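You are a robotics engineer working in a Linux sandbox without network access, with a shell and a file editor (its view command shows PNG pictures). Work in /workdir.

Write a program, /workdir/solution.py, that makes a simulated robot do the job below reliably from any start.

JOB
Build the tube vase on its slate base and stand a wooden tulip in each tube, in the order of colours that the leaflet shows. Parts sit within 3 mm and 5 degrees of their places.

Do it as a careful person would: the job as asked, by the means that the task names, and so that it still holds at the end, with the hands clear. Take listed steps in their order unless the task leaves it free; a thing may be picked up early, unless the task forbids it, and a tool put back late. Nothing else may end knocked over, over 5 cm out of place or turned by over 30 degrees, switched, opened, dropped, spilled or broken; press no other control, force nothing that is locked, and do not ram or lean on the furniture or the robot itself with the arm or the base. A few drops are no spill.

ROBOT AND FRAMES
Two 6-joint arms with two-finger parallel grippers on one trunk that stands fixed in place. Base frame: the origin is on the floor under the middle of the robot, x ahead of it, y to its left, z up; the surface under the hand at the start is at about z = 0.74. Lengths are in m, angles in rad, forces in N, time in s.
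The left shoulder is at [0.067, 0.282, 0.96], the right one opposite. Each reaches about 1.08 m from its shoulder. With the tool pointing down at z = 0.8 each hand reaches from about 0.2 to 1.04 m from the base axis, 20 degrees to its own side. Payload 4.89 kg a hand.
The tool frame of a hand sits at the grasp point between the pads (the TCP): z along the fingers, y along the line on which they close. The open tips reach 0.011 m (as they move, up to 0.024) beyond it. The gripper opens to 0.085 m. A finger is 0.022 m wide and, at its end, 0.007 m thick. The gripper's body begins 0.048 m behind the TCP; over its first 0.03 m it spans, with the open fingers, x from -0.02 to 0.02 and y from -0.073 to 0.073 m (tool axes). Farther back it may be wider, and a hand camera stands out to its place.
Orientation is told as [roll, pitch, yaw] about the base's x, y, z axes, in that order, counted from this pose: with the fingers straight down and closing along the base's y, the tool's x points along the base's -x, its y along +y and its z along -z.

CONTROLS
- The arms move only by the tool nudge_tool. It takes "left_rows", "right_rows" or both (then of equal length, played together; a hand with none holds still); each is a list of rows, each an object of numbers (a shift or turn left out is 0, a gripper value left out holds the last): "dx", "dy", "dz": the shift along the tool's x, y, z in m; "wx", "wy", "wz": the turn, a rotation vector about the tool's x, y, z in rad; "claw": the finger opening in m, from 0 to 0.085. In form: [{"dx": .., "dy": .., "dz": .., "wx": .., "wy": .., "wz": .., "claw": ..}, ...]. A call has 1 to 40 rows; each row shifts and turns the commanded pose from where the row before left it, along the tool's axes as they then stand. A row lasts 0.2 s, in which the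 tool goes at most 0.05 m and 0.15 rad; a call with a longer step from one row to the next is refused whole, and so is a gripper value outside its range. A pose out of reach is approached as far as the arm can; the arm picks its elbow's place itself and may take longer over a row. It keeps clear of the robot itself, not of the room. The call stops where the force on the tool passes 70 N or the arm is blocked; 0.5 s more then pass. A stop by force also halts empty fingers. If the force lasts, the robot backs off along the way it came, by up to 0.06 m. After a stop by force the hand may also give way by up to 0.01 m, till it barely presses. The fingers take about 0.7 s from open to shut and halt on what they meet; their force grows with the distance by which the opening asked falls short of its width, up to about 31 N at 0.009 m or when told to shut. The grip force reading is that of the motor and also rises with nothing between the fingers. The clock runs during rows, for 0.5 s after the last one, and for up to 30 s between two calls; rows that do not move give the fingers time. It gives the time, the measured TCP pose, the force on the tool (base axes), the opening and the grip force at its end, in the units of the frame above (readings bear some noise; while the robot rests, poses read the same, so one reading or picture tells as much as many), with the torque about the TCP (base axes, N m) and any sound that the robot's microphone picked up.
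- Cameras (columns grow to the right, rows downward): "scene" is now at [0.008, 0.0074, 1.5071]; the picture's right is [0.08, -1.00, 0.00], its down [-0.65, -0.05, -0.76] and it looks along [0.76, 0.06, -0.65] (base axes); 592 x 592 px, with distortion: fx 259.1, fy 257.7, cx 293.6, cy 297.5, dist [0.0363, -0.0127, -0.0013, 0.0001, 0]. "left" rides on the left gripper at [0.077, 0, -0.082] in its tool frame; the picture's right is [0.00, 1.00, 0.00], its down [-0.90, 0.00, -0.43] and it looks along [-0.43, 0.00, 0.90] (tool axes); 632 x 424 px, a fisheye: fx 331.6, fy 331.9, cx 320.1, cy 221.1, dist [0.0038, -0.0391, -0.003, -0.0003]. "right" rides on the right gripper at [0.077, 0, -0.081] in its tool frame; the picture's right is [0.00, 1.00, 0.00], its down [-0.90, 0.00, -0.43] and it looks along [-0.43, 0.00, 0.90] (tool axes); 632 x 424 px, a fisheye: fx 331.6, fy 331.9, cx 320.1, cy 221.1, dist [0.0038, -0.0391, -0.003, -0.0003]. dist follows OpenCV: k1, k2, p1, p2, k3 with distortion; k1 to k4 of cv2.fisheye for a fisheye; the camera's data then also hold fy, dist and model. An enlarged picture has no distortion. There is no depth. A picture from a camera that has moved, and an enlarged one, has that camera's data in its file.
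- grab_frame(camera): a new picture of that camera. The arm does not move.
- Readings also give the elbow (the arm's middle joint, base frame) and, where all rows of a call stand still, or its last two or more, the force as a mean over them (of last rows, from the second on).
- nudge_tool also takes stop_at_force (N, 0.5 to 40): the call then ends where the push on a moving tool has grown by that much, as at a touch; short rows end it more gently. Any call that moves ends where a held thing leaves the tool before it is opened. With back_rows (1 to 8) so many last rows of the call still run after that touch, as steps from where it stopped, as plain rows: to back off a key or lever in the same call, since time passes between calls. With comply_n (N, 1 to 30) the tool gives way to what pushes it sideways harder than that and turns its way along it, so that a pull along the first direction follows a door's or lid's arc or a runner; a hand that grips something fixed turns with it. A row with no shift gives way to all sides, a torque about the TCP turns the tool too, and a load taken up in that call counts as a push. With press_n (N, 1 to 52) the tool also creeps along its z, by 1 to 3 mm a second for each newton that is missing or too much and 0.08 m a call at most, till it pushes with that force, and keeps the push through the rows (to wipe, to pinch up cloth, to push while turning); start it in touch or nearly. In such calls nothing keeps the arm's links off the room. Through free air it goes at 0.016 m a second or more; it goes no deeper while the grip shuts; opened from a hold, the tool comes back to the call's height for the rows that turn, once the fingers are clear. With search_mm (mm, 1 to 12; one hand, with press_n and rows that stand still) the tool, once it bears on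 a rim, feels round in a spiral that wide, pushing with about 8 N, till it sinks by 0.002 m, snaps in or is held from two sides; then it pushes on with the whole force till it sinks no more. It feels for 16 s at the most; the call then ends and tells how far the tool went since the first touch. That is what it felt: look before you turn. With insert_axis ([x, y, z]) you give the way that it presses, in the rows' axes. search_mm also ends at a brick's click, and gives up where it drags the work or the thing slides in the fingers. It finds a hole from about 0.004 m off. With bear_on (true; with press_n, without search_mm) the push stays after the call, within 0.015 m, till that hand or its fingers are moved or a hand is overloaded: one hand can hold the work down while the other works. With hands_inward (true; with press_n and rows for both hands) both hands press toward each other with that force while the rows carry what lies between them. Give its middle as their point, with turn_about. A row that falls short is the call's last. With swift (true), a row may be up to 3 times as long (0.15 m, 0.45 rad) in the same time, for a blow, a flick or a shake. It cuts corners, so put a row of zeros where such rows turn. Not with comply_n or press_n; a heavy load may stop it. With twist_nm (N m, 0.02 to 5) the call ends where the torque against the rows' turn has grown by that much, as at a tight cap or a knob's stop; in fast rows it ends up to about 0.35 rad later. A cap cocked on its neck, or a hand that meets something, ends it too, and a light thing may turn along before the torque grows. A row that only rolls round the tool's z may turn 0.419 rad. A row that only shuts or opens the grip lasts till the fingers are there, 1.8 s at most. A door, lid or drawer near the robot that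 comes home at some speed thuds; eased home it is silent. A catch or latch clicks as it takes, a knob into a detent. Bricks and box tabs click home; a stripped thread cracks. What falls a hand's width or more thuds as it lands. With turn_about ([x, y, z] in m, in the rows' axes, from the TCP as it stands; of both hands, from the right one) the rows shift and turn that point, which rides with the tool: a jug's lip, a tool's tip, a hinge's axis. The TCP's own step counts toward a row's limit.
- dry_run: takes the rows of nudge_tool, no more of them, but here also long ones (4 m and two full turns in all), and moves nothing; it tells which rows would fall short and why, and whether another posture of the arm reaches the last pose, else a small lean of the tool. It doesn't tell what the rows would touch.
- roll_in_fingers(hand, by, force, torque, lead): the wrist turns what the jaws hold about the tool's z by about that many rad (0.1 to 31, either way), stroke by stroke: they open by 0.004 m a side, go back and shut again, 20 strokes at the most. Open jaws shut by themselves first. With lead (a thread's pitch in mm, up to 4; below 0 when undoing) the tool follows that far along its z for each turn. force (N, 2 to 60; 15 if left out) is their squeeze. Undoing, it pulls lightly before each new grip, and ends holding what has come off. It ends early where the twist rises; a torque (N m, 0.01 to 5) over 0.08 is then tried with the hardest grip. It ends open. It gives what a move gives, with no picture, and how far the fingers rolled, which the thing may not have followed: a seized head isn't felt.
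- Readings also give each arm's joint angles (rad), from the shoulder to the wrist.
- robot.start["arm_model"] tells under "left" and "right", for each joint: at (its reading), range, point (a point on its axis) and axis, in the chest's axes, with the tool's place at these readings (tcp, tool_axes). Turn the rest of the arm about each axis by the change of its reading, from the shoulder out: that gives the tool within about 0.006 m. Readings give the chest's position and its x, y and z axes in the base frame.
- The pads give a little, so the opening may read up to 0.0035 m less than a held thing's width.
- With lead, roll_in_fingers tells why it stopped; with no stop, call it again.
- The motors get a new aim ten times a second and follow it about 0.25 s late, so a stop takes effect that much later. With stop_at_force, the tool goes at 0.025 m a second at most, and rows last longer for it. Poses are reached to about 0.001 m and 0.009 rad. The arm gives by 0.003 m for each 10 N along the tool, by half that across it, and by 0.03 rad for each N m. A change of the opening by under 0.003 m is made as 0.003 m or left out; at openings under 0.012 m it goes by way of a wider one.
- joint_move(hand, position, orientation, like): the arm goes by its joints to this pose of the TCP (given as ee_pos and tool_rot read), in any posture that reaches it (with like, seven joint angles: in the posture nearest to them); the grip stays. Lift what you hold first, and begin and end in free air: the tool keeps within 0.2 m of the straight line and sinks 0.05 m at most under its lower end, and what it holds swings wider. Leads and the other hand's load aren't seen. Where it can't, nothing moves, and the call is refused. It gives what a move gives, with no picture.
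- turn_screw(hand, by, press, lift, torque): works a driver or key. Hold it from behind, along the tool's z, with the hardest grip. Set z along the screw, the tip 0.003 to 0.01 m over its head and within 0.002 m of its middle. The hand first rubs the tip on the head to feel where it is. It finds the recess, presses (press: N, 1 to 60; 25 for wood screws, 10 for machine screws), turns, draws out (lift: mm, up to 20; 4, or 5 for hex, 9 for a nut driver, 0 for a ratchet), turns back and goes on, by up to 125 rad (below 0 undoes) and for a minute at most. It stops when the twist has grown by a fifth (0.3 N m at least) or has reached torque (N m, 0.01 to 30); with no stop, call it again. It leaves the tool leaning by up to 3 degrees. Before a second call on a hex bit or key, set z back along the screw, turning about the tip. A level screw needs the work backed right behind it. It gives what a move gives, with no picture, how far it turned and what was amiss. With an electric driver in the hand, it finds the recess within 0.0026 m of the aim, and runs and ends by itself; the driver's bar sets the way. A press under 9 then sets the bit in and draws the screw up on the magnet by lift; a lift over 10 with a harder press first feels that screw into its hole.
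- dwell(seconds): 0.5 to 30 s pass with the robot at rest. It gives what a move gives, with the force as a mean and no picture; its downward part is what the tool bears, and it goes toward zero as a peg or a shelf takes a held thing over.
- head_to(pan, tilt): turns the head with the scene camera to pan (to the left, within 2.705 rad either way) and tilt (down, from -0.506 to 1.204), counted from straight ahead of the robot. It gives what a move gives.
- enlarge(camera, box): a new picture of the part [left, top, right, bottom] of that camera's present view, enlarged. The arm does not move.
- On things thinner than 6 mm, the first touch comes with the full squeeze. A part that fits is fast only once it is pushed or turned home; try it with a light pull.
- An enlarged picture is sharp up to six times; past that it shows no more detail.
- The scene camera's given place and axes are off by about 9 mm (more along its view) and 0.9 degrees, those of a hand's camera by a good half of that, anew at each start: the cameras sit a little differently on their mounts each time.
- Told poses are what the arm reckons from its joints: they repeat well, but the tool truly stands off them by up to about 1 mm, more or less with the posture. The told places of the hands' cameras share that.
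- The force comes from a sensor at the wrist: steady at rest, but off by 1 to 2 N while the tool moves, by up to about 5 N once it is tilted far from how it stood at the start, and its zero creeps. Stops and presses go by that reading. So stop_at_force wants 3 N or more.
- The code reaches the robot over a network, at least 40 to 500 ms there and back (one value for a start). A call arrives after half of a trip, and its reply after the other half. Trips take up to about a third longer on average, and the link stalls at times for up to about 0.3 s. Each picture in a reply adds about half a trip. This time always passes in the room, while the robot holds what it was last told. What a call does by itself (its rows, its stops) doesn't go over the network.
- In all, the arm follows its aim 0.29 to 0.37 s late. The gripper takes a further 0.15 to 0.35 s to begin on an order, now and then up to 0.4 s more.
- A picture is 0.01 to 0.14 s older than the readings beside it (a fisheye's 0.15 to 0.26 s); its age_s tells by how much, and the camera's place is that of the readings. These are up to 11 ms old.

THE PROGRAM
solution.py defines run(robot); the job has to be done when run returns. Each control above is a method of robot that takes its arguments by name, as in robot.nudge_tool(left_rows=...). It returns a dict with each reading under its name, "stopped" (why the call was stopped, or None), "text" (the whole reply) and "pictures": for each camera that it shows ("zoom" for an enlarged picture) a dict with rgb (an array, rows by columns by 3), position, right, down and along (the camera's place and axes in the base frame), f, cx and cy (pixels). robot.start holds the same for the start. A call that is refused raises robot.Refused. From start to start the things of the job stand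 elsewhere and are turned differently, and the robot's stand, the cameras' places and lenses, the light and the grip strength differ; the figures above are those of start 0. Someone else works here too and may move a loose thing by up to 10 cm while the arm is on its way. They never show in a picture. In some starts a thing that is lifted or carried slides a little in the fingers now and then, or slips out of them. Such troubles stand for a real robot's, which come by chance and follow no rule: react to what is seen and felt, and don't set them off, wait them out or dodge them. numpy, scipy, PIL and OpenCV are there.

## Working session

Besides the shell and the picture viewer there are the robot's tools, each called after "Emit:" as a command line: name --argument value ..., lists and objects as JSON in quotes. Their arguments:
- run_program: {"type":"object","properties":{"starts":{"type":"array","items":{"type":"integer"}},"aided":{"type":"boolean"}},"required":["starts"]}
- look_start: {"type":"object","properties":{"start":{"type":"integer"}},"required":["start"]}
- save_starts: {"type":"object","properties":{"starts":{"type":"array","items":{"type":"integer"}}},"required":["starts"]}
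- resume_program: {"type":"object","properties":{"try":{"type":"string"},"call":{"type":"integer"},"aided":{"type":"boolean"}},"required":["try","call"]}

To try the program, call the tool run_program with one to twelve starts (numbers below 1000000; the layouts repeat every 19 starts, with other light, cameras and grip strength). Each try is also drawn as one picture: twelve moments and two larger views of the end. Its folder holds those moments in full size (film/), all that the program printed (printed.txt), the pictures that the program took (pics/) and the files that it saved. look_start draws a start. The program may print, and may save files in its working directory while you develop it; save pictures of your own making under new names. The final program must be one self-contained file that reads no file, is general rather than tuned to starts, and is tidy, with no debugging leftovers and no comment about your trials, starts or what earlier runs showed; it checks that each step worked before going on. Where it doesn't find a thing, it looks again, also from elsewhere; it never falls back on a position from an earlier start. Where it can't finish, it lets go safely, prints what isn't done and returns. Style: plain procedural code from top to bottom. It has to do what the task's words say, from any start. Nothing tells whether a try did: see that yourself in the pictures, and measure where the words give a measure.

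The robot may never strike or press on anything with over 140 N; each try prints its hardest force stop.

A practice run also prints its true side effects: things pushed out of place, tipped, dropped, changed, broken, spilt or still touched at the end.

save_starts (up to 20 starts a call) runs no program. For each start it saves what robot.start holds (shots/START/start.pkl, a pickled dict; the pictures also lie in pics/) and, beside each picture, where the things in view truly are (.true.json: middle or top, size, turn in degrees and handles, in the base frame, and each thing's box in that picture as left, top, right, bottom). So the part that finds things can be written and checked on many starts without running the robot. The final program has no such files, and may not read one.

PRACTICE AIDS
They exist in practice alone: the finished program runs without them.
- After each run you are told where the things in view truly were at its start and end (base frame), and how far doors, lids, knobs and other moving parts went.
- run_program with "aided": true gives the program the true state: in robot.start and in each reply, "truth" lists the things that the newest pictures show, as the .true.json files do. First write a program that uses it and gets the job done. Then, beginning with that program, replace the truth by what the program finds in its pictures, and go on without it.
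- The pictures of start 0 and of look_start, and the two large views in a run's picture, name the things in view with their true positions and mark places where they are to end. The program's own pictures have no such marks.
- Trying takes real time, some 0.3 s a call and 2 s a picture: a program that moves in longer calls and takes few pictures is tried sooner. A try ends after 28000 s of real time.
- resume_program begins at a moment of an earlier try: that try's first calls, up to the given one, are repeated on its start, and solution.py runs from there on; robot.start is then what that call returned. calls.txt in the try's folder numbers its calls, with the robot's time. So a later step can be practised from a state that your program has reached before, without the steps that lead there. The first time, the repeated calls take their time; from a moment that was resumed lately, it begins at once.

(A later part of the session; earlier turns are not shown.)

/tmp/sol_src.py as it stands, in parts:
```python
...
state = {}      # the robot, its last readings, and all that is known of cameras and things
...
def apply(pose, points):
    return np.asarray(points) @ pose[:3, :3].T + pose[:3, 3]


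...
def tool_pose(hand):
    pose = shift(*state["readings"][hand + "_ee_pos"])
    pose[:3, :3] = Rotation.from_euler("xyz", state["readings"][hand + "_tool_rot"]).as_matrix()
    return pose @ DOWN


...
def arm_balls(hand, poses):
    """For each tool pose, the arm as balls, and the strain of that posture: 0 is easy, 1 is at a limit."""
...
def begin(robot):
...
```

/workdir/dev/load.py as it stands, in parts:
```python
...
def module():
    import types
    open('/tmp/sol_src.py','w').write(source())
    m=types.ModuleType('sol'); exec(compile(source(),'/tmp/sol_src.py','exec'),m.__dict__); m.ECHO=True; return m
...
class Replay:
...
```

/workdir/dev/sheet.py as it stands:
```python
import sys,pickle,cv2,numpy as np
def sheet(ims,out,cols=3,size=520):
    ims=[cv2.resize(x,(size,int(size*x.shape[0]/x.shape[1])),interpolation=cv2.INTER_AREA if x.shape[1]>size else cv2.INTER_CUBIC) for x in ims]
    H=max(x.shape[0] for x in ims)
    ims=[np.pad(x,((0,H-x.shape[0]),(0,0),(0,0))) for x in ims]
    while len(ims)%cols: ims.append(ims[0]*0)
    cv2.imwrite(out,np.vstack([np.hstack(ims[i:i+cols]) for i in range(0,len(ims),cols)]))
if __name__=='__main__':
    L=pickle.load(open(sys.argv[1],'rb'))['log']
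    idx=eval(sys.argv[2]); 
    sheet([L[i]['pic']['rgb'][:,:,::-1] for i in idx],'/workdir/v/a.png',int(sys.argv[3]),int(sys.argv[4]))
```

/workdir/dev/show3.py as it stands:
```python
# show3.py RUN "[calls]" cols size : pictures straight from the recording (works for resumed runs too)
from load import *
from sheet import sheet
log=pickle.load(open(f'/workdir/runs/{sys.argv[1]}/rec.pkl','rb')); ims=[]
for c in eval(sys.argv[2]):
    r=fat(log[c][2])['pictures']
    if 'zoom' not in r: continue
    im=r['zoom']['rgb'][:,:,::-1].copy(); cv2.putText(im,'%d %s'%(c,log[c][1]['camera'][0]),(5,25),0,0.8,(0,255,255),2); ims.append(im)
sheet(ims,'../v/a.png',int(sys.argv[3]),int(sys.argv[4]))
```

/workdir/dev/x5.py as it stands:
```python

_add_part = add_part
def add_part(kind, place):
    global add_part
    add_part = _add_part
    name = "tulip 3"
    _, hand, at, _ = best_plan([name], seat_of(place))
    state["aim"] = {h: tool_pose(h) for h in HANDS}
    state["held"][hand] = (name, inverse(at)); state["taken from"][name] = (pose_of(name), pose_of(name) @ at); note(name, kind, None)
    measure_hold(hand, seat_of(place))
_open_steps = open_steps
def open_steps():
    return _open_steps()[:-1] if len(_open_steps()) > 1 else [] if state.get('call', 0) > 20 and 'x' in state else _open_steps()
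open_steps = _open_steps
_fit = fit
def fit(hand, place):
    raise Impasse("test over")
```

```bash
cd /workdir && sed -n 90,101p runs/022_start104/log.txt | cut -c1-250; echo ...; sed -n 145,176p runs/022_start104/log.txt | grep -v there | cut -c1-300; echo ...; sed -n 222,256p runs/022_start104/log.txt | grep -v there | cut -c1-250; grep -l "out of reach" runs/*/log.txt
```

```text
#156 gap 0.0561 34.4 [-0.6 0.6 0.6]
#160 hold wide rail [0.1311 0.0139 0.0604 -0.4238 -0.2852 0.0992] [1.352 1.176] E(0.5 -0.0 1.0 tilt 0) E(0.5 -0.2 1.1 tilt 0)
#160    there wide rail 0.2152 [0.39 0.34 0.37 0] [241 459 175 0]
#160 place 0.2816 ([0.0048 0.0002 0] 1.518)
#163 vase [-1.61 -0.9367 -0.0102 -0.0064 0.0026 -1.537] E(-1.0 -0.5 1.0 tilt 0)
#163    there vase 0.2336 [0.3 0.32 0.34 0] [44 147 108 0]
#164 watch 1.613 [0.5405 0.0792 1.092] ([0 -1 0] 3.217e-33)
   #165 t=294 right hand out of reach, approached as far as the arm can: row 24 (row 24: the arm would meet the other arm; short by 0.005 m and 0.0 rad)
#165 astray 0.006213 0.005545
#167   side [0.5287 0.151 1.217] 0.8043
#167 hold wide rail [1.582 0.1411 -0.3078 1.794 -6.267 -0.4269] [0.7717 0.671] E(0.6 -1.0 1.2 tilt 0) E(0.5 0.6 0.6 tilt 0)
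#167    there wide rail 0.1626 [0.28 0.3 0.3 0] [124 349 108 0]
...
#226 plan 1.553 (wide rail left) ([-0.2 -0.0016 0] 1.579)
#228 spot wide rail [-0.4562 0.6047 -0.0157 -0.0051 -0 -1.01] E(0.2 0.6 1.2 tilt 0)
#233 spot wide rail [0.2926 0.3643 -0.0117 -0.0033 -0.0001 -0.1505] E(0.4 1.0 1.2 tilt 0)
#239 gap 0.0561 34.6 [-0.2 -0.2 0.4]
#243 hold wide rail [-0.7284 -0.0452 0.2983 1.82 -0.4405 -1.71] [1.335 1.161] E(0.9 1.1 1.3 tilt 0) E(0.9 0.4 1.6 tilt 0)
#243 place 0.2894 ([-0.1972 0.0086 0] 1.518)
#245 vase [-0.4714 0.1723 0.0126 -0.0082 0.0156 1.039] E(-0.7 -0.4 1.3 tilt 0)
#246 watch 1.539 [0.6258 0.0303 1.049] ([-0.2955 -0.9553 0] -0.3)
#249   side [-0.2104 0.0946 0.5777] 0.7331
#249 hold wide rail [0.1806 -0.1763 -0.5429 3.48 0.3128 -0.5264] [0.7516 0.6536] E(-0.2 0.9 1.8 tilt 0) E(-0.0 1.1 1.2 tilt 0)
#252   side [-0.3544 0.1454 0.5373] 0.7906
#252 hold wide rail [-0.1793 -0.2 -0.0998 1.834 0.6003 -0.5677] [0.7978 0.6938] E(0.4 1.1 0.7 tilt 0) E(0.5 0.9 0.6 tilt 0)
   #257 t=400 left hand out of reach, approached as far as the arm can: row 30 (row 30: the arm would meet the other arm; short by 0.005 m and 0.0 rad)
#257 lowered [0.7302 0.8939] [1.134 10.86 1.752] [-0.4 -0.2 -0.7] False
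#259   side [-0.3622 0.1931 0.674] 0.7129
#259 hold wide rail [0.3664 0.5506 -0.1108 1.036 0.4864 -0.0489] [0.8398 0.7303] E(0.9 0.5 1.2 tilt 0) E(0.4 0.9 1.1 tilt 0)
#259 misfit 1.303 10.76 0.0006554
   #260 t=413 left hand out of reach, approached as far as the arm can: row 1, 3, 4, 5 (row 1: the arm would meet the robot's body; short by 0.0 m and 0.0 rad)
#260 searched [-0.2 -0.1 -6.6] [0 -0.4 -1]
#261 lowered [0 -0.1] [1.098 4.165 0.6554] [-0.3 -0.1 -1.3] False
#263   side [-0.3031 0.1811 0.5459] 0.7011
#263 hold wide rail [-0.0656 -0.1177 0.4153 0.2507 -1.63 0.1764] [0.8243 0.7168] E(0.2 0.7 0.5 tilt 0) E(0.3 0.6 0.9 tilt 0)
#263 misfit 1.049 4.538 0.001652
   #264 t=430 left hand out of reach, approached as far as the arm can: row 1, 2, 3, 4, 5 (row 1: the arm would meet the robot's body; short by 0.0 m and 0.0 rad)
...
#322 plan 1.584 (wide rail left) ([0.2 0.0021 0] -1.56)
#324 spot wide rail [-0.3776 -0.0224 -0.0232 0.0014 0.0001 -0.1953] E(-0.2 0.2 1.3 tilt 0)
#329 spot wide rail [-0.0192 0.2602 -0.0563 0.0151 0.0003 0.0914] E(-0.3 0.5 1.2 tilt 0)
#335 gap 0.0561 34.6 [-2 0.9 0.1]
#339 hold wide rail [0.3999 -0.0148 0.4211 -0.6655 -0.1871 -0.6508] [1.244 1.081] E(-0.4 0.9 1.6 tilt 0) E(-0.4 0.5 2.0 tilt 0)
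#339 place 0.2805 ([-0.1988 0.0114 0] 1.517)
#342 vase [-0.6395 0.1728 0.0063 -0.0093 0.0023 -0.0098] E(-0.9 -0.3 1.6 tilt 0)
#343 watch 1.524 [0.6273 0.0315 1.048] ([-0.2955 -0.9553 0] -0.3)
#346   side [-0.5234 0.1034 0.8935] 0.7632
#346 hold wide rail [2.163 -0.1418 -0.8441 2.378 -7.199 -1.185] [0.7393 0.6428] E(0.2 -0.9 2.6 tilt 0) E(0.4 1.4 1.3 tilt 0)
#349   side [-0.3375 0.243 0.8793] 0.7977
#349 hold wide rail [0.0406 -0.1657 -0.1143 0.5817 2.038 -0.9044] [0.763 0.6635] E(-0.1 0.8 1.1 tilt 0) E(0.0 0.9 1.1 tilt 0)
#354 lowered [0.46 0.4115] [0.4898 -0.4008 2.865] [-0.7 0.5 7.8] False
#356   side [-0.2626 0.3009 0.7372] 0.7658
#356 hold wide rail [-0.3104 0.2059 -0.1605 -1.22 -0.502 0.003] [0.8522 0.7411] E(0.5 1.1 1.2 tilt 0) E(0.2 0.8 1.0 tilt 0)
#356 misfit 0.1387 -0.5854 0.001614
#361 seated wide rail [-0.2034 0.1748 0.3961] 0.3871 E(-0.1 0.9 2.0 tilt 0)
#361 snapshot
#361 plan 0.8939 (narrow rail left) ([-0.2 -0.0015 0] -1.563)
#364 spot narrow rail [-0.1977 0.2399 0.0028 -0.0039 -0.0001 0.2263] E(0.0 0.6 1.3 tilt 0)
#369 spot narrow rail [-0.2187 0.243 0.0048 -0.0084 -0.0005 0.2264] E(-0.2 0.8 1.3 tilt 0)
#375 gap 0.0419 35 [-0.1 -0.1 0.2]
#379 hold narrow rail [0.3098 -0.1457 -0.0799 0.6812 -1.351 3.518] [1.425 1.239] E(-0.2 0.6 1.3 tilt 0) E(-0.3 0.3 1.2 tilt 0)
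#379 place 0.1217 ([-0.1972 0.0122 0] -1.629)
runs/017_start70/log.txt
runs/022_start104/log.txt
```

```bash
cd /workdir/dev && cat > g8.py <<'E'
# closest approach between the two arms' centre lines, per call
from load import *
m=module(); m.ECHO=False
def chain(hand):
    T=m.tool_pose(hand); B=m.arm_balls(hand,T[None])[0][0][:,:3]
    wrist=B[0]; bend=2*B[2]-wrist; end=2*B[4]-bend; elbow=B[-1]
    seg={'fing':(T[:3,3],m.apply(T,(0,0,-.06))),'grip':(m.apply(T,(0,0,-.06)),m.apply(T,(0,0,-.15))),'w3':(m.apply(T,(0,0,-.15)),wrist),'w2':(wrist,bend),'w1':(bend,end),'fore':(end,elbow),'cam':(m.apply(T,(.05,0,-.1)),m.apply(T,(.08,0,-.09)))}
    return {k:np.linspace(a,b,12) for k,(a,b) in seg.items()}
best={}
for d in sorted(x for r in sys.argv[1:] for x in glob.glob('/workdir/runs/%s*'%r)):
    run=d.split('/')[-1]; rp=Replay(run)
    try: m.begin(rp)
    except Exception: continue
    for i,(name,kw,r) in enumerate(rp.log):
        if name!='nudge_tool': continue
        m.state['readings']=r; A,B=chain('left'),chain('right')
        D={(a,b):np.linalg.norm(A[a][:,None]-B[b],axis=2).min() for a in A for b in B}
        blocked='would meet' in r['text']
        if blocked: print(run,i,[(k,round(v,3)) for k,v in sorted(D.items(),key=lambda x:x[1])[:5]])
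        else:
            for k,v in D.items():
                k=tuple(sorted(k))
                if v<best.get(k,(9,))[0]: best[k]=(round(v,3),run,i)
for k,v in sorted(best.items(),key=lambda x:x[1])[:16]: print(k,v)
E
OMP_NUM_THREADS=1 timeout 570 python g8.py 019 022 018
```

```text
022_start104 165 [(('w2', 'fing'), np.float64(0.224)), (('w1', 'fing'), np.float64(0.224)), (('w2', 'grip'), np.float64(0.259)), (('w1', 'grip'), np.float64(0.259)), (('fore', 'fing'), np.float64(0.264))]
022_start104 168 [(('w2', 'fing'), np.float64(0.215)), (('w1', 'fing'), np.float64(0.215)), (('w2', 'grip'), np.float64(0.255)), (('w1', 'grip'), np.float64(0.255)), (('fore', 'fing'), np.float64(0.259))]
022_start104 171 [(('w2', 'fing'), np.float64(0.215)), (('w1', 'fing'), np.float64(0.215)), (('w2', 'grip'), np.float64(0.255)), (('w1', 'grip'), np.float64(0.255)), (('fore', 'fing'), np.float64(0.258))]
022_start104 257 [(('w2', 'fing'), np.float64(0.18)), (('w1', 'fing'), np.float64(0.18)), (('w2', 'grip'), np.float64(0.202)), (('w1', 'grip'), np.float64(0.202)), (('cam', 'fing'), np.float64(0.231))]
022_start104 260 [(('w2', 'fing'), np.float64(0.179)), (('w1', 'fing'), np.float64(0.179)), (('w2', 'grip'), np.float64(0.202)), (('w1', 'grip'), np.float64(0.202)), (('cam', 'fing'), np.float64(0.234))]
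022_start104 264 [(('w2', 'fing'), np.float64(0.179)), (('w1', 'fing'), np.float64(0.179)), (('w2', 'grip'), np.float64(0.202)), (('w1', 'grip'), np.float64(0.202)), (('cam', 'fing'), np.float64(0.234))]
('fing', 'w2') (np.float64(0.128), '018_start39', 506)
('fing', 'w1') (np.float64(0.128), '018_start39', 506)
('fing', 'grip') (np.float64(0.165), '022_start105', 100)
('fing', 'w3') (np.float64(0.165), '022_start105', 100)
('cam', 'fing') (np.float64(0.167), '018_start39', 198)
('fing', 'fing') (np.float64(0.173), '022_start105', 358)
('grip', 'w2') (np.float64(0.181), '018_start39', 410)
('grip', 'w1') (np.float64(0.181), '018_start39', 410)
('grip', 'w3') (np.float64(0.197), '022_start105', 100)
('grip', 'grip') (np.float64(0.201), '022_start105', 100)
('cam', 'grip') (np.float64(0.216), '018_start39', 198)
('fing', 'fore') (np.float64(0.231), '018_start39', 506)
('cam', 'w3') (np.float64(0.235), '018_start0', 418)
('cam', 'cam') (np.float64(0.236), '018_start0', 408)
('w3', 'w3') (np.float64(0.238), '022_start106', 101)
('w2', 'w3') (np.float64(0.238), '022_start106', 101)
```

```bash
cd /workdir/dev && python - <<'E'
from load import *
m=module(); m.ECHO=False
rp=Replay('022_start104'); m.begin(rp)
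np.set_printoptions(precision=3,suppress=True)
for c in (157,164,165,168,171,247,257,260,344,354):
    r=rp.log[c][2]; m.state['readings']=r
    if 'left_ee_pos' not in r: continue
    for h in m.HANDS:
        B=m.arm_balls(h,m.tool_pose(h)[None])[0][0][:,:3]
        print(c,h,r[h+'_ee_pos'],r[h+'_joint angles'],'elbow',r[h+'_elbow'],B[-1],'wrist',B[0],'end',B[5])
print(rp.start['arm_model']['right'])
E
python show3.py 022_start104 "[166,167,169,170,258,259]" 3 420; ls ../runs/022_start104/film
```

```text
157 left [0.6576, 0.0112, 0.808] [0.412, 0.745, 0.0, 1.431, 2.178, 1.566, -1.155] elbow [0.3208, 0.2981, 1.2721] [0.324 0.304 1.273] wrist [0.658 0.013 1.05 ] end [0.623 0.182 1.05 ]
157 right [0.4224, -0.502, 1.1009] [-0.997, -0.515, 0.0, 2.124, 1.529, 1.026, -1.724] elbow [-0.0481, -0.2407, 1.3299] [-0.054 -0.245  1.33 ] wrist [ 0.326 -0.584  1.307] end [ 0.153 -0.578  1.315]
164 left [0.8335, 0.1294, 0.9459] [0.197, 0.871, 0.0, 0.82, 1.695, 1.573, 1.709] elbow [0.377, 0.3501, 1.234] [0.379 0.356 1.234] wrist [0.832 0.129 1.188] end [0.762 0.287 1.187]
164 right [0.4224, -0.5021, 1.1009] [-0.997, -0.515, 0.0, 2.124, 1.529, 1.026, -1.724] elbow [-0.0481, -0.2407, 1.3299] [-0.054 -0.245  1.33 ] wrist [ 0.326 -0.584  1.307] end [ 0.153 -0.578  1.315]
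165 left [0.8335, 0.1296, 0.9459] [0.197, 0.869, 0.0, 0.82, 1.695, 1.573, 1.709] elbow [0.377, 0.3501, 1.234] [0.379 0.356 1.234] wrist [0.832 0.129 1.188] end [0.762 0.287 1.187]
165 right [0.5417, 0.0783, 1.0979] [0.826, 0.36, 0.0, 1.749, 2.916, 2.238, 0.538] elbow [0.156, -0.3049, 1.3578] [ 0.162 -0.31   1.358] wrist [0.338 0.079 1.229] end [ 0.396 -0.068  1.157]
168 left [0.8335, 0.128, 0.9212] [0.197, 0.881, 0.0, 0.862, 1.751, 1.566, 1.709] elbow [0.3801, 0.349, 1.2299] [0.382 0.356 1.23 ] wrist [0.832 0.13  1.163] end [0.762 0.288 1.163]
168 right [0.5418, 0.0783, 1.0979] [0.826, 0.36, 0.0, 1.749, 2.915, 2.238, 0.538] elbow [0.156, -0.3049, 1.3578] [ 0.162 -0.31   1.358] wrist [0.339 0.079 1.229] end [ 0.396 -0.068  1.157]
171 left [0.8335, 0.1281, 0.9212] [0.197, 0.881, 0.0, 0.862, 1.751, 1.566, 1.709] elbow [0.3801, 0.349, 1.2299] [0.382 0.356 1.23 ] wrist [0.832 0.129 1.163] end [0.762 0.288 1.163]
171 right [0.5418, 0.0783, 1.098] [0.826, 0.36, 0.0, 1.749, 2.915, 2.238, 0.538] elbow [0.156, -0.3049, 1.3578] [ 0.162 -0.31   1.358] wrist [0.339 0.079 1.229] end [ 0.396 -0.068  1.157]
247 left [0.8312, 0.108, 0.9487] [0.166, 0.843, 0.0, 0.88, 1.754, 1.375, 1.684] elbow [0.3719, 0.3612, 1.243] [0.373 0.367 1.243] wrist [0.832 0.155 1.186] end [0.756 0.311 1.183]
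247 right [0.6257, 0.0313, 1.0489] [0.73, 0.518, 0.0, 1.627, 2.822, 2.377, 0.73] elbow [0.2119, -0.2751, 1.329] [ 0.217 -0.28   1.329] wrist [0.431 0.091 1.179] end [ 0.467 -0.066  1.117]
257 left [0.833, 0.1086, 0.8368] [0.164, 0.932, 0.0, 1.011, 1.972, 1.377, 1.684] elbow [0.395, 0.357, 1.2142] [0.397 0.364 1.214] wrist [0.833 0.156 1.074] end [0.758 0.312 1.071]
257 right [0.6258, 0.0311, 1.0491] [0.73, 0.517, 0.0, 1.627, 2.822, 2.377, 0.73] elbow [0.2119, -0.2751, 1.329] [ 0.217 -0.28   1.33 ] wrist [0.431 0.091 1.179] end [ 0.467 -0.066  1.117]
260 left [0.8328, 0.1085, 0.8302] [0.164, 0.939, 0.0, 1.016, 1.984, 1.377, 1.684] elbow [0.3971, 0.3572, 1.2109] [0.398 0.364 1.211] wrist [0.833 0.156 1.068] end [0.758 0.312 1.064]
260 right [0.6258, 0.0311, 1.0491] [0.73, 0.517, 0.0, 1.627, 2.822, 2.377, 0.73] elbow [0.2119, -0.2751, 1.329] [ 0.217 -0.28   1.33 ] wrist [0.431 0.091 1.179] end [ 0.467 -0.066  1.117]
344 left [0.8341, 0.1337, 0.9475] [0.131, 0.833, 0.0, 0.897, 1.745, 1.368, 1.649] elbow [0.3712, 0.3719, 1.246] [0.372 0.379 1.246] wrist [0.837 0.182 1.185] end [0.757 0.336 1.183]
344 right [0.6277, 0.0314, 1.0494] [0.726, 0.517, 0.0, 1.623, 2.819, 2.37, 0.733] elbow [0.212, -0.2749, 1.329] [ 0.217 -0.28   1.329] wrist [0.433 0.091 1.181] end [ 0.469 -0.067  1.118]
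354 left [0.834, 0.1305, 0.8262] [0.134, 0.93, 0.0, 1.04, 1.986, 1.365, 1.653] elbow [0.3968, 0.3679, 1.2141] [0.398 0.374 1.214] wrist [0.837 0.18  1.063] end [0.757 0.333 1.061]
354 right [0.6275, 0.0312, 1.0496] [0.726, 0.517, 0.0, 1.623, 2.819, 2.37, 0.733] elbow [0.212, -0.2749, 1.329] [ 0.217 -0.28   1.33 ] wrist [0.433 0.09  1.181] end [ 0.469 -0.067  1.118]
{'at': [0.2138, 0.28484, 0.0, 1.38213, 1.66871, 1.5708, 0.2152], 'range': [[-2.96706, 2.96706], [-1.65806, 1.95477], [0.0, 0.0], [0.03491, 2.86234], [-1.15192, 4.76475], [-2.96706, 2.96706], [-3.05433, 3.05433]], 'point': [[0.06, -0.42, 0.0], [0.0307, -0.2851, 0.0], [0.0307, -0.2851, 0.0], [0.1753, -0.3878, 0.4079], [0.5565, -0.305, 0.3702], [0.5296, -0.1809, 0.3702], [0.6275, -0.1596, 0.2703]], 'axis': [[0.0, 0.0, 1.0], [-0.2123, 0.9772, 0.0], [0.0, 0.0, 0.0], [-0.2123, 0.9772, 0.0], [0.2123, -0.9772, 0.0], [-0.9772, -0.2123, -0.0016], [0.0015, 0.0003, -1.0]], 'slides': [False, False, False, False, False, False, False], 'tcp': [0.6277, -0.1596, 0.1283], 'tool_axes': [[-1.0, 0.0014, -0.0015], [0.0014, 1.0, 0.0003], [0.0015, 0.0003, -1.0]]}
00_0s.png
01_42s.png
02_90s.png
03_141s.png
04_204s.png
05_298s.png
06_430s.png
07_605s.png
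08_840s.png
09_981s.png
10_1151s.png
11_1300s.png
```

```bash
cd /workdir && python - <<'E'
import re,glob,numpy as np
R={}
for d in sorted(x for r in ('018','019','020','021','022') for x in glob.glob('runs/%s*'%r)):
    prev=''
    for l in open(d+'/log.txt'):
        k=re.match(r'#(\d+) +there ([a-z ]+?) (-?[\d.e-]+) \[([^\]]*)\] \[([^\]]*)\]',l)
        if k:
            v=np.array(k[4].split(),float); n=np.array(k[5].split(),float)
            R.setdefault((k[2],prev.split()[1] if prev else ''),[]).append((float(k[3]),d[5:],k[1],v,n))
        prev=l
for key,rows in sorted(R.items()):
    rows.sort(key=lambda r:r[0])
    print(key,len(rows))
    for r in rows[:7]:
        if r[0]<0.05: print('     %.3f'%r[0],r[1],r[2],r[3],r[4].astype(int))
E
```

```text
('narrow rail', 'hold') 40
     0.030 019_start83 205 [0.16 0.29 0.24 0.  ] [156 370 140   0]
     0.046 019_start44 205 [0.18 0.3  0.3  0.  ] [156 374 169   0]
('narrow rail', 'seated') 11
('narrow rail', 'spot') 23
('slate', 'there') 1
     -0.085 019_start0 779 [ 0.09 -0.02 -0.01  0.  ] [184 491 211   0]
('tube', 'examined') 4
('tube', 'hold') 200
     0.015 019_start83 319 [0.17 0.07 0.09 0.87] [172  88  83  40]
     0.015 022_start104 467 [0.16 0.17 0.04 0.71] [172  88 100  40]
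     0.016 019_start39 323 [0.22 0.07 0.1  0.95] [172  88  82  40]
     0.024 022_start101 322 [0.24 0.07 0.04 0.9 ] [172  88  83  40]
     0.024 019_start83 279 [0.18 0.07 0.09 0.88] [172  88  78  40]
     0.025 019_start39 283 [0.18 0.07 0.13 0.95] [172  88  80  40]
     0.027 019_start83 397 [0.21 0.09 0.05 0.91] [172  88  85  40]
('tube', 'seated') 73
     -0.162 019_start0 257 [ 0.05  0.03  0.02 -0.06] [ 14  57 258  60]
     -0.158 022_start105 298 [-0.    0.03  0.02 -0.02] [ 18  46 201  60]
     -0.156 019_start0 405 [ 0.    0.03  0.02 -0.06] [ 21  58 258  60]
     -0.140 019_start0 254 [-0.04  0.03  0.02 -0.04] [ 13  53 252  60]
     -0.138 019_start0 411 [ 0.01  0.04  0.03 -0.04] [ 14  46 173  60]
     -0.135 022_start105 292 [0.03 0.04 0.03 0.  ] [ 17  52 258  60]
     -0.063 019_start0 248 [-0.04  0.02  0.04  0.08] [ 15  57 252  60]
('tube', 'spot') 136
     -0.004 019_start83 340 [0.07 0.05 0.14 0.93] [86 44 90 18]
     0.019 019_start83 418 [0.07 0.07 0.19 0.93] [86 44 90 18]
     0.020 019_start39 389 [0.17 0.07 0.16 0.96] [86 44 90 19]
     0.024 019_start39 384 [0.16 0.07 0.2  0.83] [86 44 90 18]
     0.025 019_start83 378 [0.07 0.08 0.18 0.35] [86 44 90 18]
     0.027 019_start83 220 [0.12 0.08 0.17 0.25] [86 44 90 18]
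     0.037 019_start83 423 [0.12 0.09 0.17 0.97] [86 44 90 19]
('tulip', 'examined') 106
     -0.420 019_start39 751 [0.08 0.18 0.1  0.  ] [152 296 258 268]
     -0.420 019_start39 1445 [0.07 0.16 0.1  0.  ] [152 296 258 268]
     -0.416 019_start39 1482 [0.05 0.07 0.05 0.  ] [128 259 165 201]
     -0.416 019_start0 2924 [ 0.08  0.15 -0.03  0.  ] [152 296 182 268]
     -0.414 019_start0 1560 [ 0.07  0.16 -0.03  0.01] [152 296 182 268]
     -0.413 019_start0 2734 [0.13 0.23 0.02 0.01] [152 296 258 268]
     -0.412 019_start0 2256 [ 0.18  0.21 -0.01  0.01] [112 296 228 264]
('tulip', 'far') 6
('tulip', 'hold') 240
     -0.357 022_start101 564 [0.02 0.01 0.09 0.06] [58 99 66 97]
     -0.141 019_start0 764 [0.02 0.03 0.04 0.28] [ 50  96  33 112]
     -0.109 021_start0 3 [0.1  0.02 0.   0.31] [ 51 102   0 109]
     -0.104 020_start0 3 [0.08 0.01 0.   0.32] [ 49 108   0 104]
     -0.011 022_start102 590 [0.02 0.14 0.03 0.44] [ 48 110  67 114]
     -0.007 022_start102 442 [0.07 0.07 0.11 0.41] [ 55  83  66 100]
     0.016 022_start102 586 [0.22 0.09 0.08 0.96] [ 94  89   4 124]
('tulip', 'seated') 205
     -0.404 022_start105 654 [0.   0.02 0.08 0.02] [  0  78 170  57]
     -0.337 019_start0 1738 [0.04 0.02 0.08 0.08] [ 64 182 192 141]
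     -0.331 019_start0 2465 [0.07 0.03 0.08 0.09] [ 61 186 192 141]
     -0.329 019_start0 2780 [0.07 0.03 0.09 0.09] [ 61 185 192 140]
     -0.329 019_start0 2046 [0.06 0.03 0.07 0.09] [ 61 186 192 140]
     -0.329 019_start0 2188 [0.07 0.03 0.08 0.09] [ 61 184 192 140]
     -0.329 019_start0 2324 [0.06 0.03 0.07 0.09] [ 63 186 192 141]
('tulip', 'spot') 184
     -0.351 020_start0 33 [ 0.01 -0.01  0.08  0.07] [114 220 177 201]
     -0.322 019_start0 808 [0.   0.01 0.02 0.1 ] [114 108  35 123]
     -0.051 021_start0 33 [ 0.04  0.07 -0.01  0.47] [114 222 186 201]
     0.029 022_start105 322 [0.16 0.1  0.18 0.99] [105 179 171 165]
     0.035 021_start0 75 [0.16 0.1  0.24 0.99] [20 74 40 66]
     0.038 019_start0 714 [0.15 0.17 0.08 1.  ] [34 74 17 67]
     0.039 022_start105 319 [0.15 0.11 0.19 1.  ] [110 162 173 157]
('upright', 'hold') 85
('upright', 'seated') 26
('upright', 'spot') 40
     0.035 022_start101 71 [0.12 0.16 0.23 0.  ] [27 98 68  0]
('vase', 'examined') 1
('vase', 'spot') 44
     -0.083 019_start0 779 [ 0.03 -0.    0.01  0.  ] [ 968 1905 1225    0]
('vase', 'vase') 143
     -0.015 022_start106 163 [0.38 0.07 0.27 0.  ] [107  49 153   0]
     0.003 019_start83 322 [0.09 0.27 0.21 0.  ] [211 836 609   0]
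     0.033 019_start0 468 [0.12 0.21 0.25 0.  ] [ 65 780 588   0]
     0.043 022_start103 321 [0.11 0.24 0.23 0.  ] [ 71 790 590   0]
     0.046 022_start102 325 [0.12 0.27 0.24 0.  ] [258 845 610   0]
('wide rail', 'hold') 50
('wide rail', 'seated') 10
('wide rail', 'spot') 29
```

```bash
cd /workdir/dev && cat ed.py g5.py g6.py
```

```text
import re
def sub(f,a,b):
    f='/workdir/src/'+f; s=open(f).read(); assert s.count(a)==1,(f,s.count(a),a); open(f,'w').write(s.replace(a,b))
def func(f,name,new):
    """replace the top-level function `name`"""
    f='/workdir/src/'+f; s=open(f).read()
    m=re.search(r'^def %s\(.*?(?=^\S|\Z)'%name,s,re.S|re.M); assert m,name
    m=re.search(r'^def %s\(.*?\n(?=\n\n\S|\n*\Z)'%name,s,re.S|re.M)
    open(f,'w').write(s[:m.start()]+(new.strip('\n')+'\n' if new.strip() else '')+(s[m.end():] if new.strip() else s[m.end():].lstrip('\n')))
from load import *
import base64
m=module(); exec(open('x5.py').read(),m.__dict__)
m.SNAP=base64.b64encode(open('/workdir/runs/018_start0/snap_496.pkl','rb').read())
def pd(hand):
    S=m.state; pickle.dump({k:v for k,v in S.items() if k not in('robot','lens')},open('/tmp/swung.pkl','wb')); raise End()
m.put_down=pd
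try: m.run(Replay('021_start0'))
except End as e: print(e)
from load import *
m=module(); S=m.state; S.update(pickle.load(open('/tmp/swung.pkl','rb'))); hand='left'
np.set_printoptions(precision=3,suppress=True)
for rest,tool,so in m.ways_to_rest(hand):
    print(m.middle_of('tulip',rest),rest[:3,2],tool[:3,3],m.lean_and_spin(tool),[m.route(hand,m.raised(tool,h)) is not None for h in (0.045,0.08,0.12,0.18)])
```

```bash
cd /workdir && for r in 022_start102 022_start105 019_start83 019_start44 022_start101; do echo == $r; grep -E "hold narrow|misfit|lowered|watch" runs/$r/log.txt | grep -B1 -A6 -m2 "hold narrow" | tail -8 | cut -c1-200; done
```

```text
== 022_start102
#202 watch 1.383 [0.6933 -0.009 1.047] ([-0.2955 -0.9553 0] -0.3)
#205 hold narrow rail [1.066 0.2755 -5.014 -1.912 7.025 -2.453] [0.266 0.5818] E(0.3 0.5 4.4 tilt 1) E(0.6 -0.5 -0.6 tilt 1)
#208 hold narrow rail [-1.207 0.0707 0.0806 -1.832 -3.821 -0.4183] [0.6851 0.5957] E(1.2 -0.9 -0.3 tilt 0) E(1.2 0.2 -0.2 tilt 0)
#213 lowered [0.0731 0.6895] [0.737 -0.0034 2.997] [-0.2 0.4 4.9] False
#215 hold narrow rail [1.252 0.1221 -0.0112 -1.548 0.7107 -1.405] [0.7328 0.6372] E(1.3 0.3 -0.7 tilt 0) E(1.5 -1.0 -0.7 tilt 0)
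#215 misfit 0.5262 -0.01713 0.004692
#239 watch 1.528 [0.7687 -0.0637 1.034] ([0.5646 -0.8253 0] 3.972e-17)
#253 lowered [1.314 -1.23] [2.081 0.5531 1.988] [-0.3 1.3 -1] True
== 022_start105
#202 watch 1.515 [0.6068 -0.0494 1.054] ([0.2955 -0.9553 0] -5.002e-17)
#205 hold narrow rail [0.7349 -0.0711 -4.263 -1.851 3.491 2.588] [0.657 0.5698] E(2.3 1.2 4.2 tilt 0) E(2.2 0.6 -0.1 tilt 0)
#208 hold narrow rail [-0.2694 -0.2184 -0.0962 -2.081 0.1798 0.0228] [0.7348 0.639] E(1.4 0.5 0.1 tilt 0) E(1.2 0.8 0.0 tilt 0)
#213 lowered [0.5669 0.0636] [0.6641 -0.4761 4.533] [-1.2 0.6 7.4] False
#215 hold narrow rail [-0.0193 0.2291 0.0425 -0.4255 3.721 0.0841] [0.7121 0.6192] E(1.9 0.9 -0.3 tilt 0) E(2.2 0.9 -0.3 tilt 0)
#215 misfit 0.8941 -0.4405 0.003818
#240 watch 1.393 [0.6449 0.2672 1.06] ([-0.2955 -0.9553 0] 1.261e-17)
#254 lowered [-0.5723 -0.3162] [0.4951 0.7897 4.919] [1.8 1 0.2] True
== 019_start83
#199 watch 1.434 [0.6956 -0.0082 1.047] ([-0.2955 -0.9553 0] -0.3)
#202 hold narrow rail [0.9826 0.3298 -0.7966 -1.555 4.467 0.738] [0.5686 0.4945] E(0.1 -0.1 0.3 tilt 0) E(0.5 -1.0 -0.5 tilt 0)
#205 hold narrow rail [-0.3085 0.213 0.115 -1.752 -1.185 -0.7161] [0.5639 0.4903] E(0.3 -1.4 -1.3 tilt 0) E(0.4 -1.1 -1.2 tilt 0)
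#210 lowered [-0.0966 -0.1571] [0.2716 -0.2744 4.978] [-1.1 -0.8 5.7] False
#212 hold narrow rail [-1.106 -0.2039 0.1533 -1.738 -0.1712 1.006] [0.6434 0.5595] E(0.6 -1.0 -0.8 tilt 0) E(0.3 0.1 -0.6 tilt 0)
#212 misfit 1.087 -0.1212 0.006667
#236 watch 1.531 [0.7703 -0.0636 1.033] ([0.5646 -0.8253 0] 3.972e-17)
#250 lowered [0.6504 -0.6324] [0.1685 -0.2658 6.526] [-1.5 0.1 7.7] False
== 019_start44
#199 watch 1.454 [0.6728 -0.0069 1.054] ([0 -1 0] 3.217e-33)
#202 hold narrow rail [-0.23 0.2152 -0.2568 -2.384 0.8956 -0.1091] [0.6254 0.5439] E(-1.0 0.2 -1.2 tilt 0) E(-0.8 0.5 -1.5 tilt 0)
#205 hold narrow rail [0.0172 0.0175 -0.07 -2.033 -1.458 0.1224] [0.6512 0.5663] E(-0.1 0.3 -1.2 tilt 0) E(-0.1 0.3 -1.2 tilt 0)
#210 lowered [-0.1179 0.2021] [0.1568 0.4027 3.171] [-1.1 -1.4 9.1] False
#212 hold narrow rail [0.1538 0.0355 -0.278 -1.663 2.655 0.0339] [0.7362 0.6402] E(-0.5 -0.2 -1.0 tilt 0) E(-0.5 -0.3 -1.3 tilt 0)
#212 misfit 0.09152 0.05481 0.002417
#237 watch 1.414 [0.7098 0.2488 1.058] ([-0.2955 -0.9553 0] 1.261e-17)
#250 lowered [0.1885 1.644] [1.25 0.237 2.863] [-0.3 -0.4 0.1] True
== 022_start101
#201 watch 1.453 [0.6725 -0.0061 1.054] ([0 -1 0] 3.217e-33)
#204 hold narrow rail [-0.1062 0.0373 0.0113 -2.108 0.5956 0.329] [0.659 0.573] E(0.2 -0.3 -1.6 tilt 0) E(0.2 -0.2 -1.6 tilt 0)
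#207 hold narrow rail [-0.3162 -0.1445 -0.0358 -2.611 -1.696 -0.6461] [0.7335 0.6378] E(-0.5 -0.7 -0.6 tilt 0) E(-0.7 -0.4 -0.6 tilt 0)
#212 lowered [-0.3012 0.146] [0.2319 0.1334 3.322] [-1 -0.2 7] False
#214 hold narrow rail [0.2761 0.4071 -0.3924 -2.496 -0.7327 0.3341] [0.7484 0.6508] E(-0.6 -0.3 -1.1 tilt 0) E(-0.2 -0.6 -1.5 tilt 0)
#214 misfit 0.2971 -0.2397 0.00148
#239 watch 1.409 [0.7124 0.2496 1.06] ([-0.2955 -0.9553 0] 1.261e-17)
#253 lowered [0.4493 0.4821] [1.136 0.7961 5.139] [0.6 -0.4 3.7] True
```

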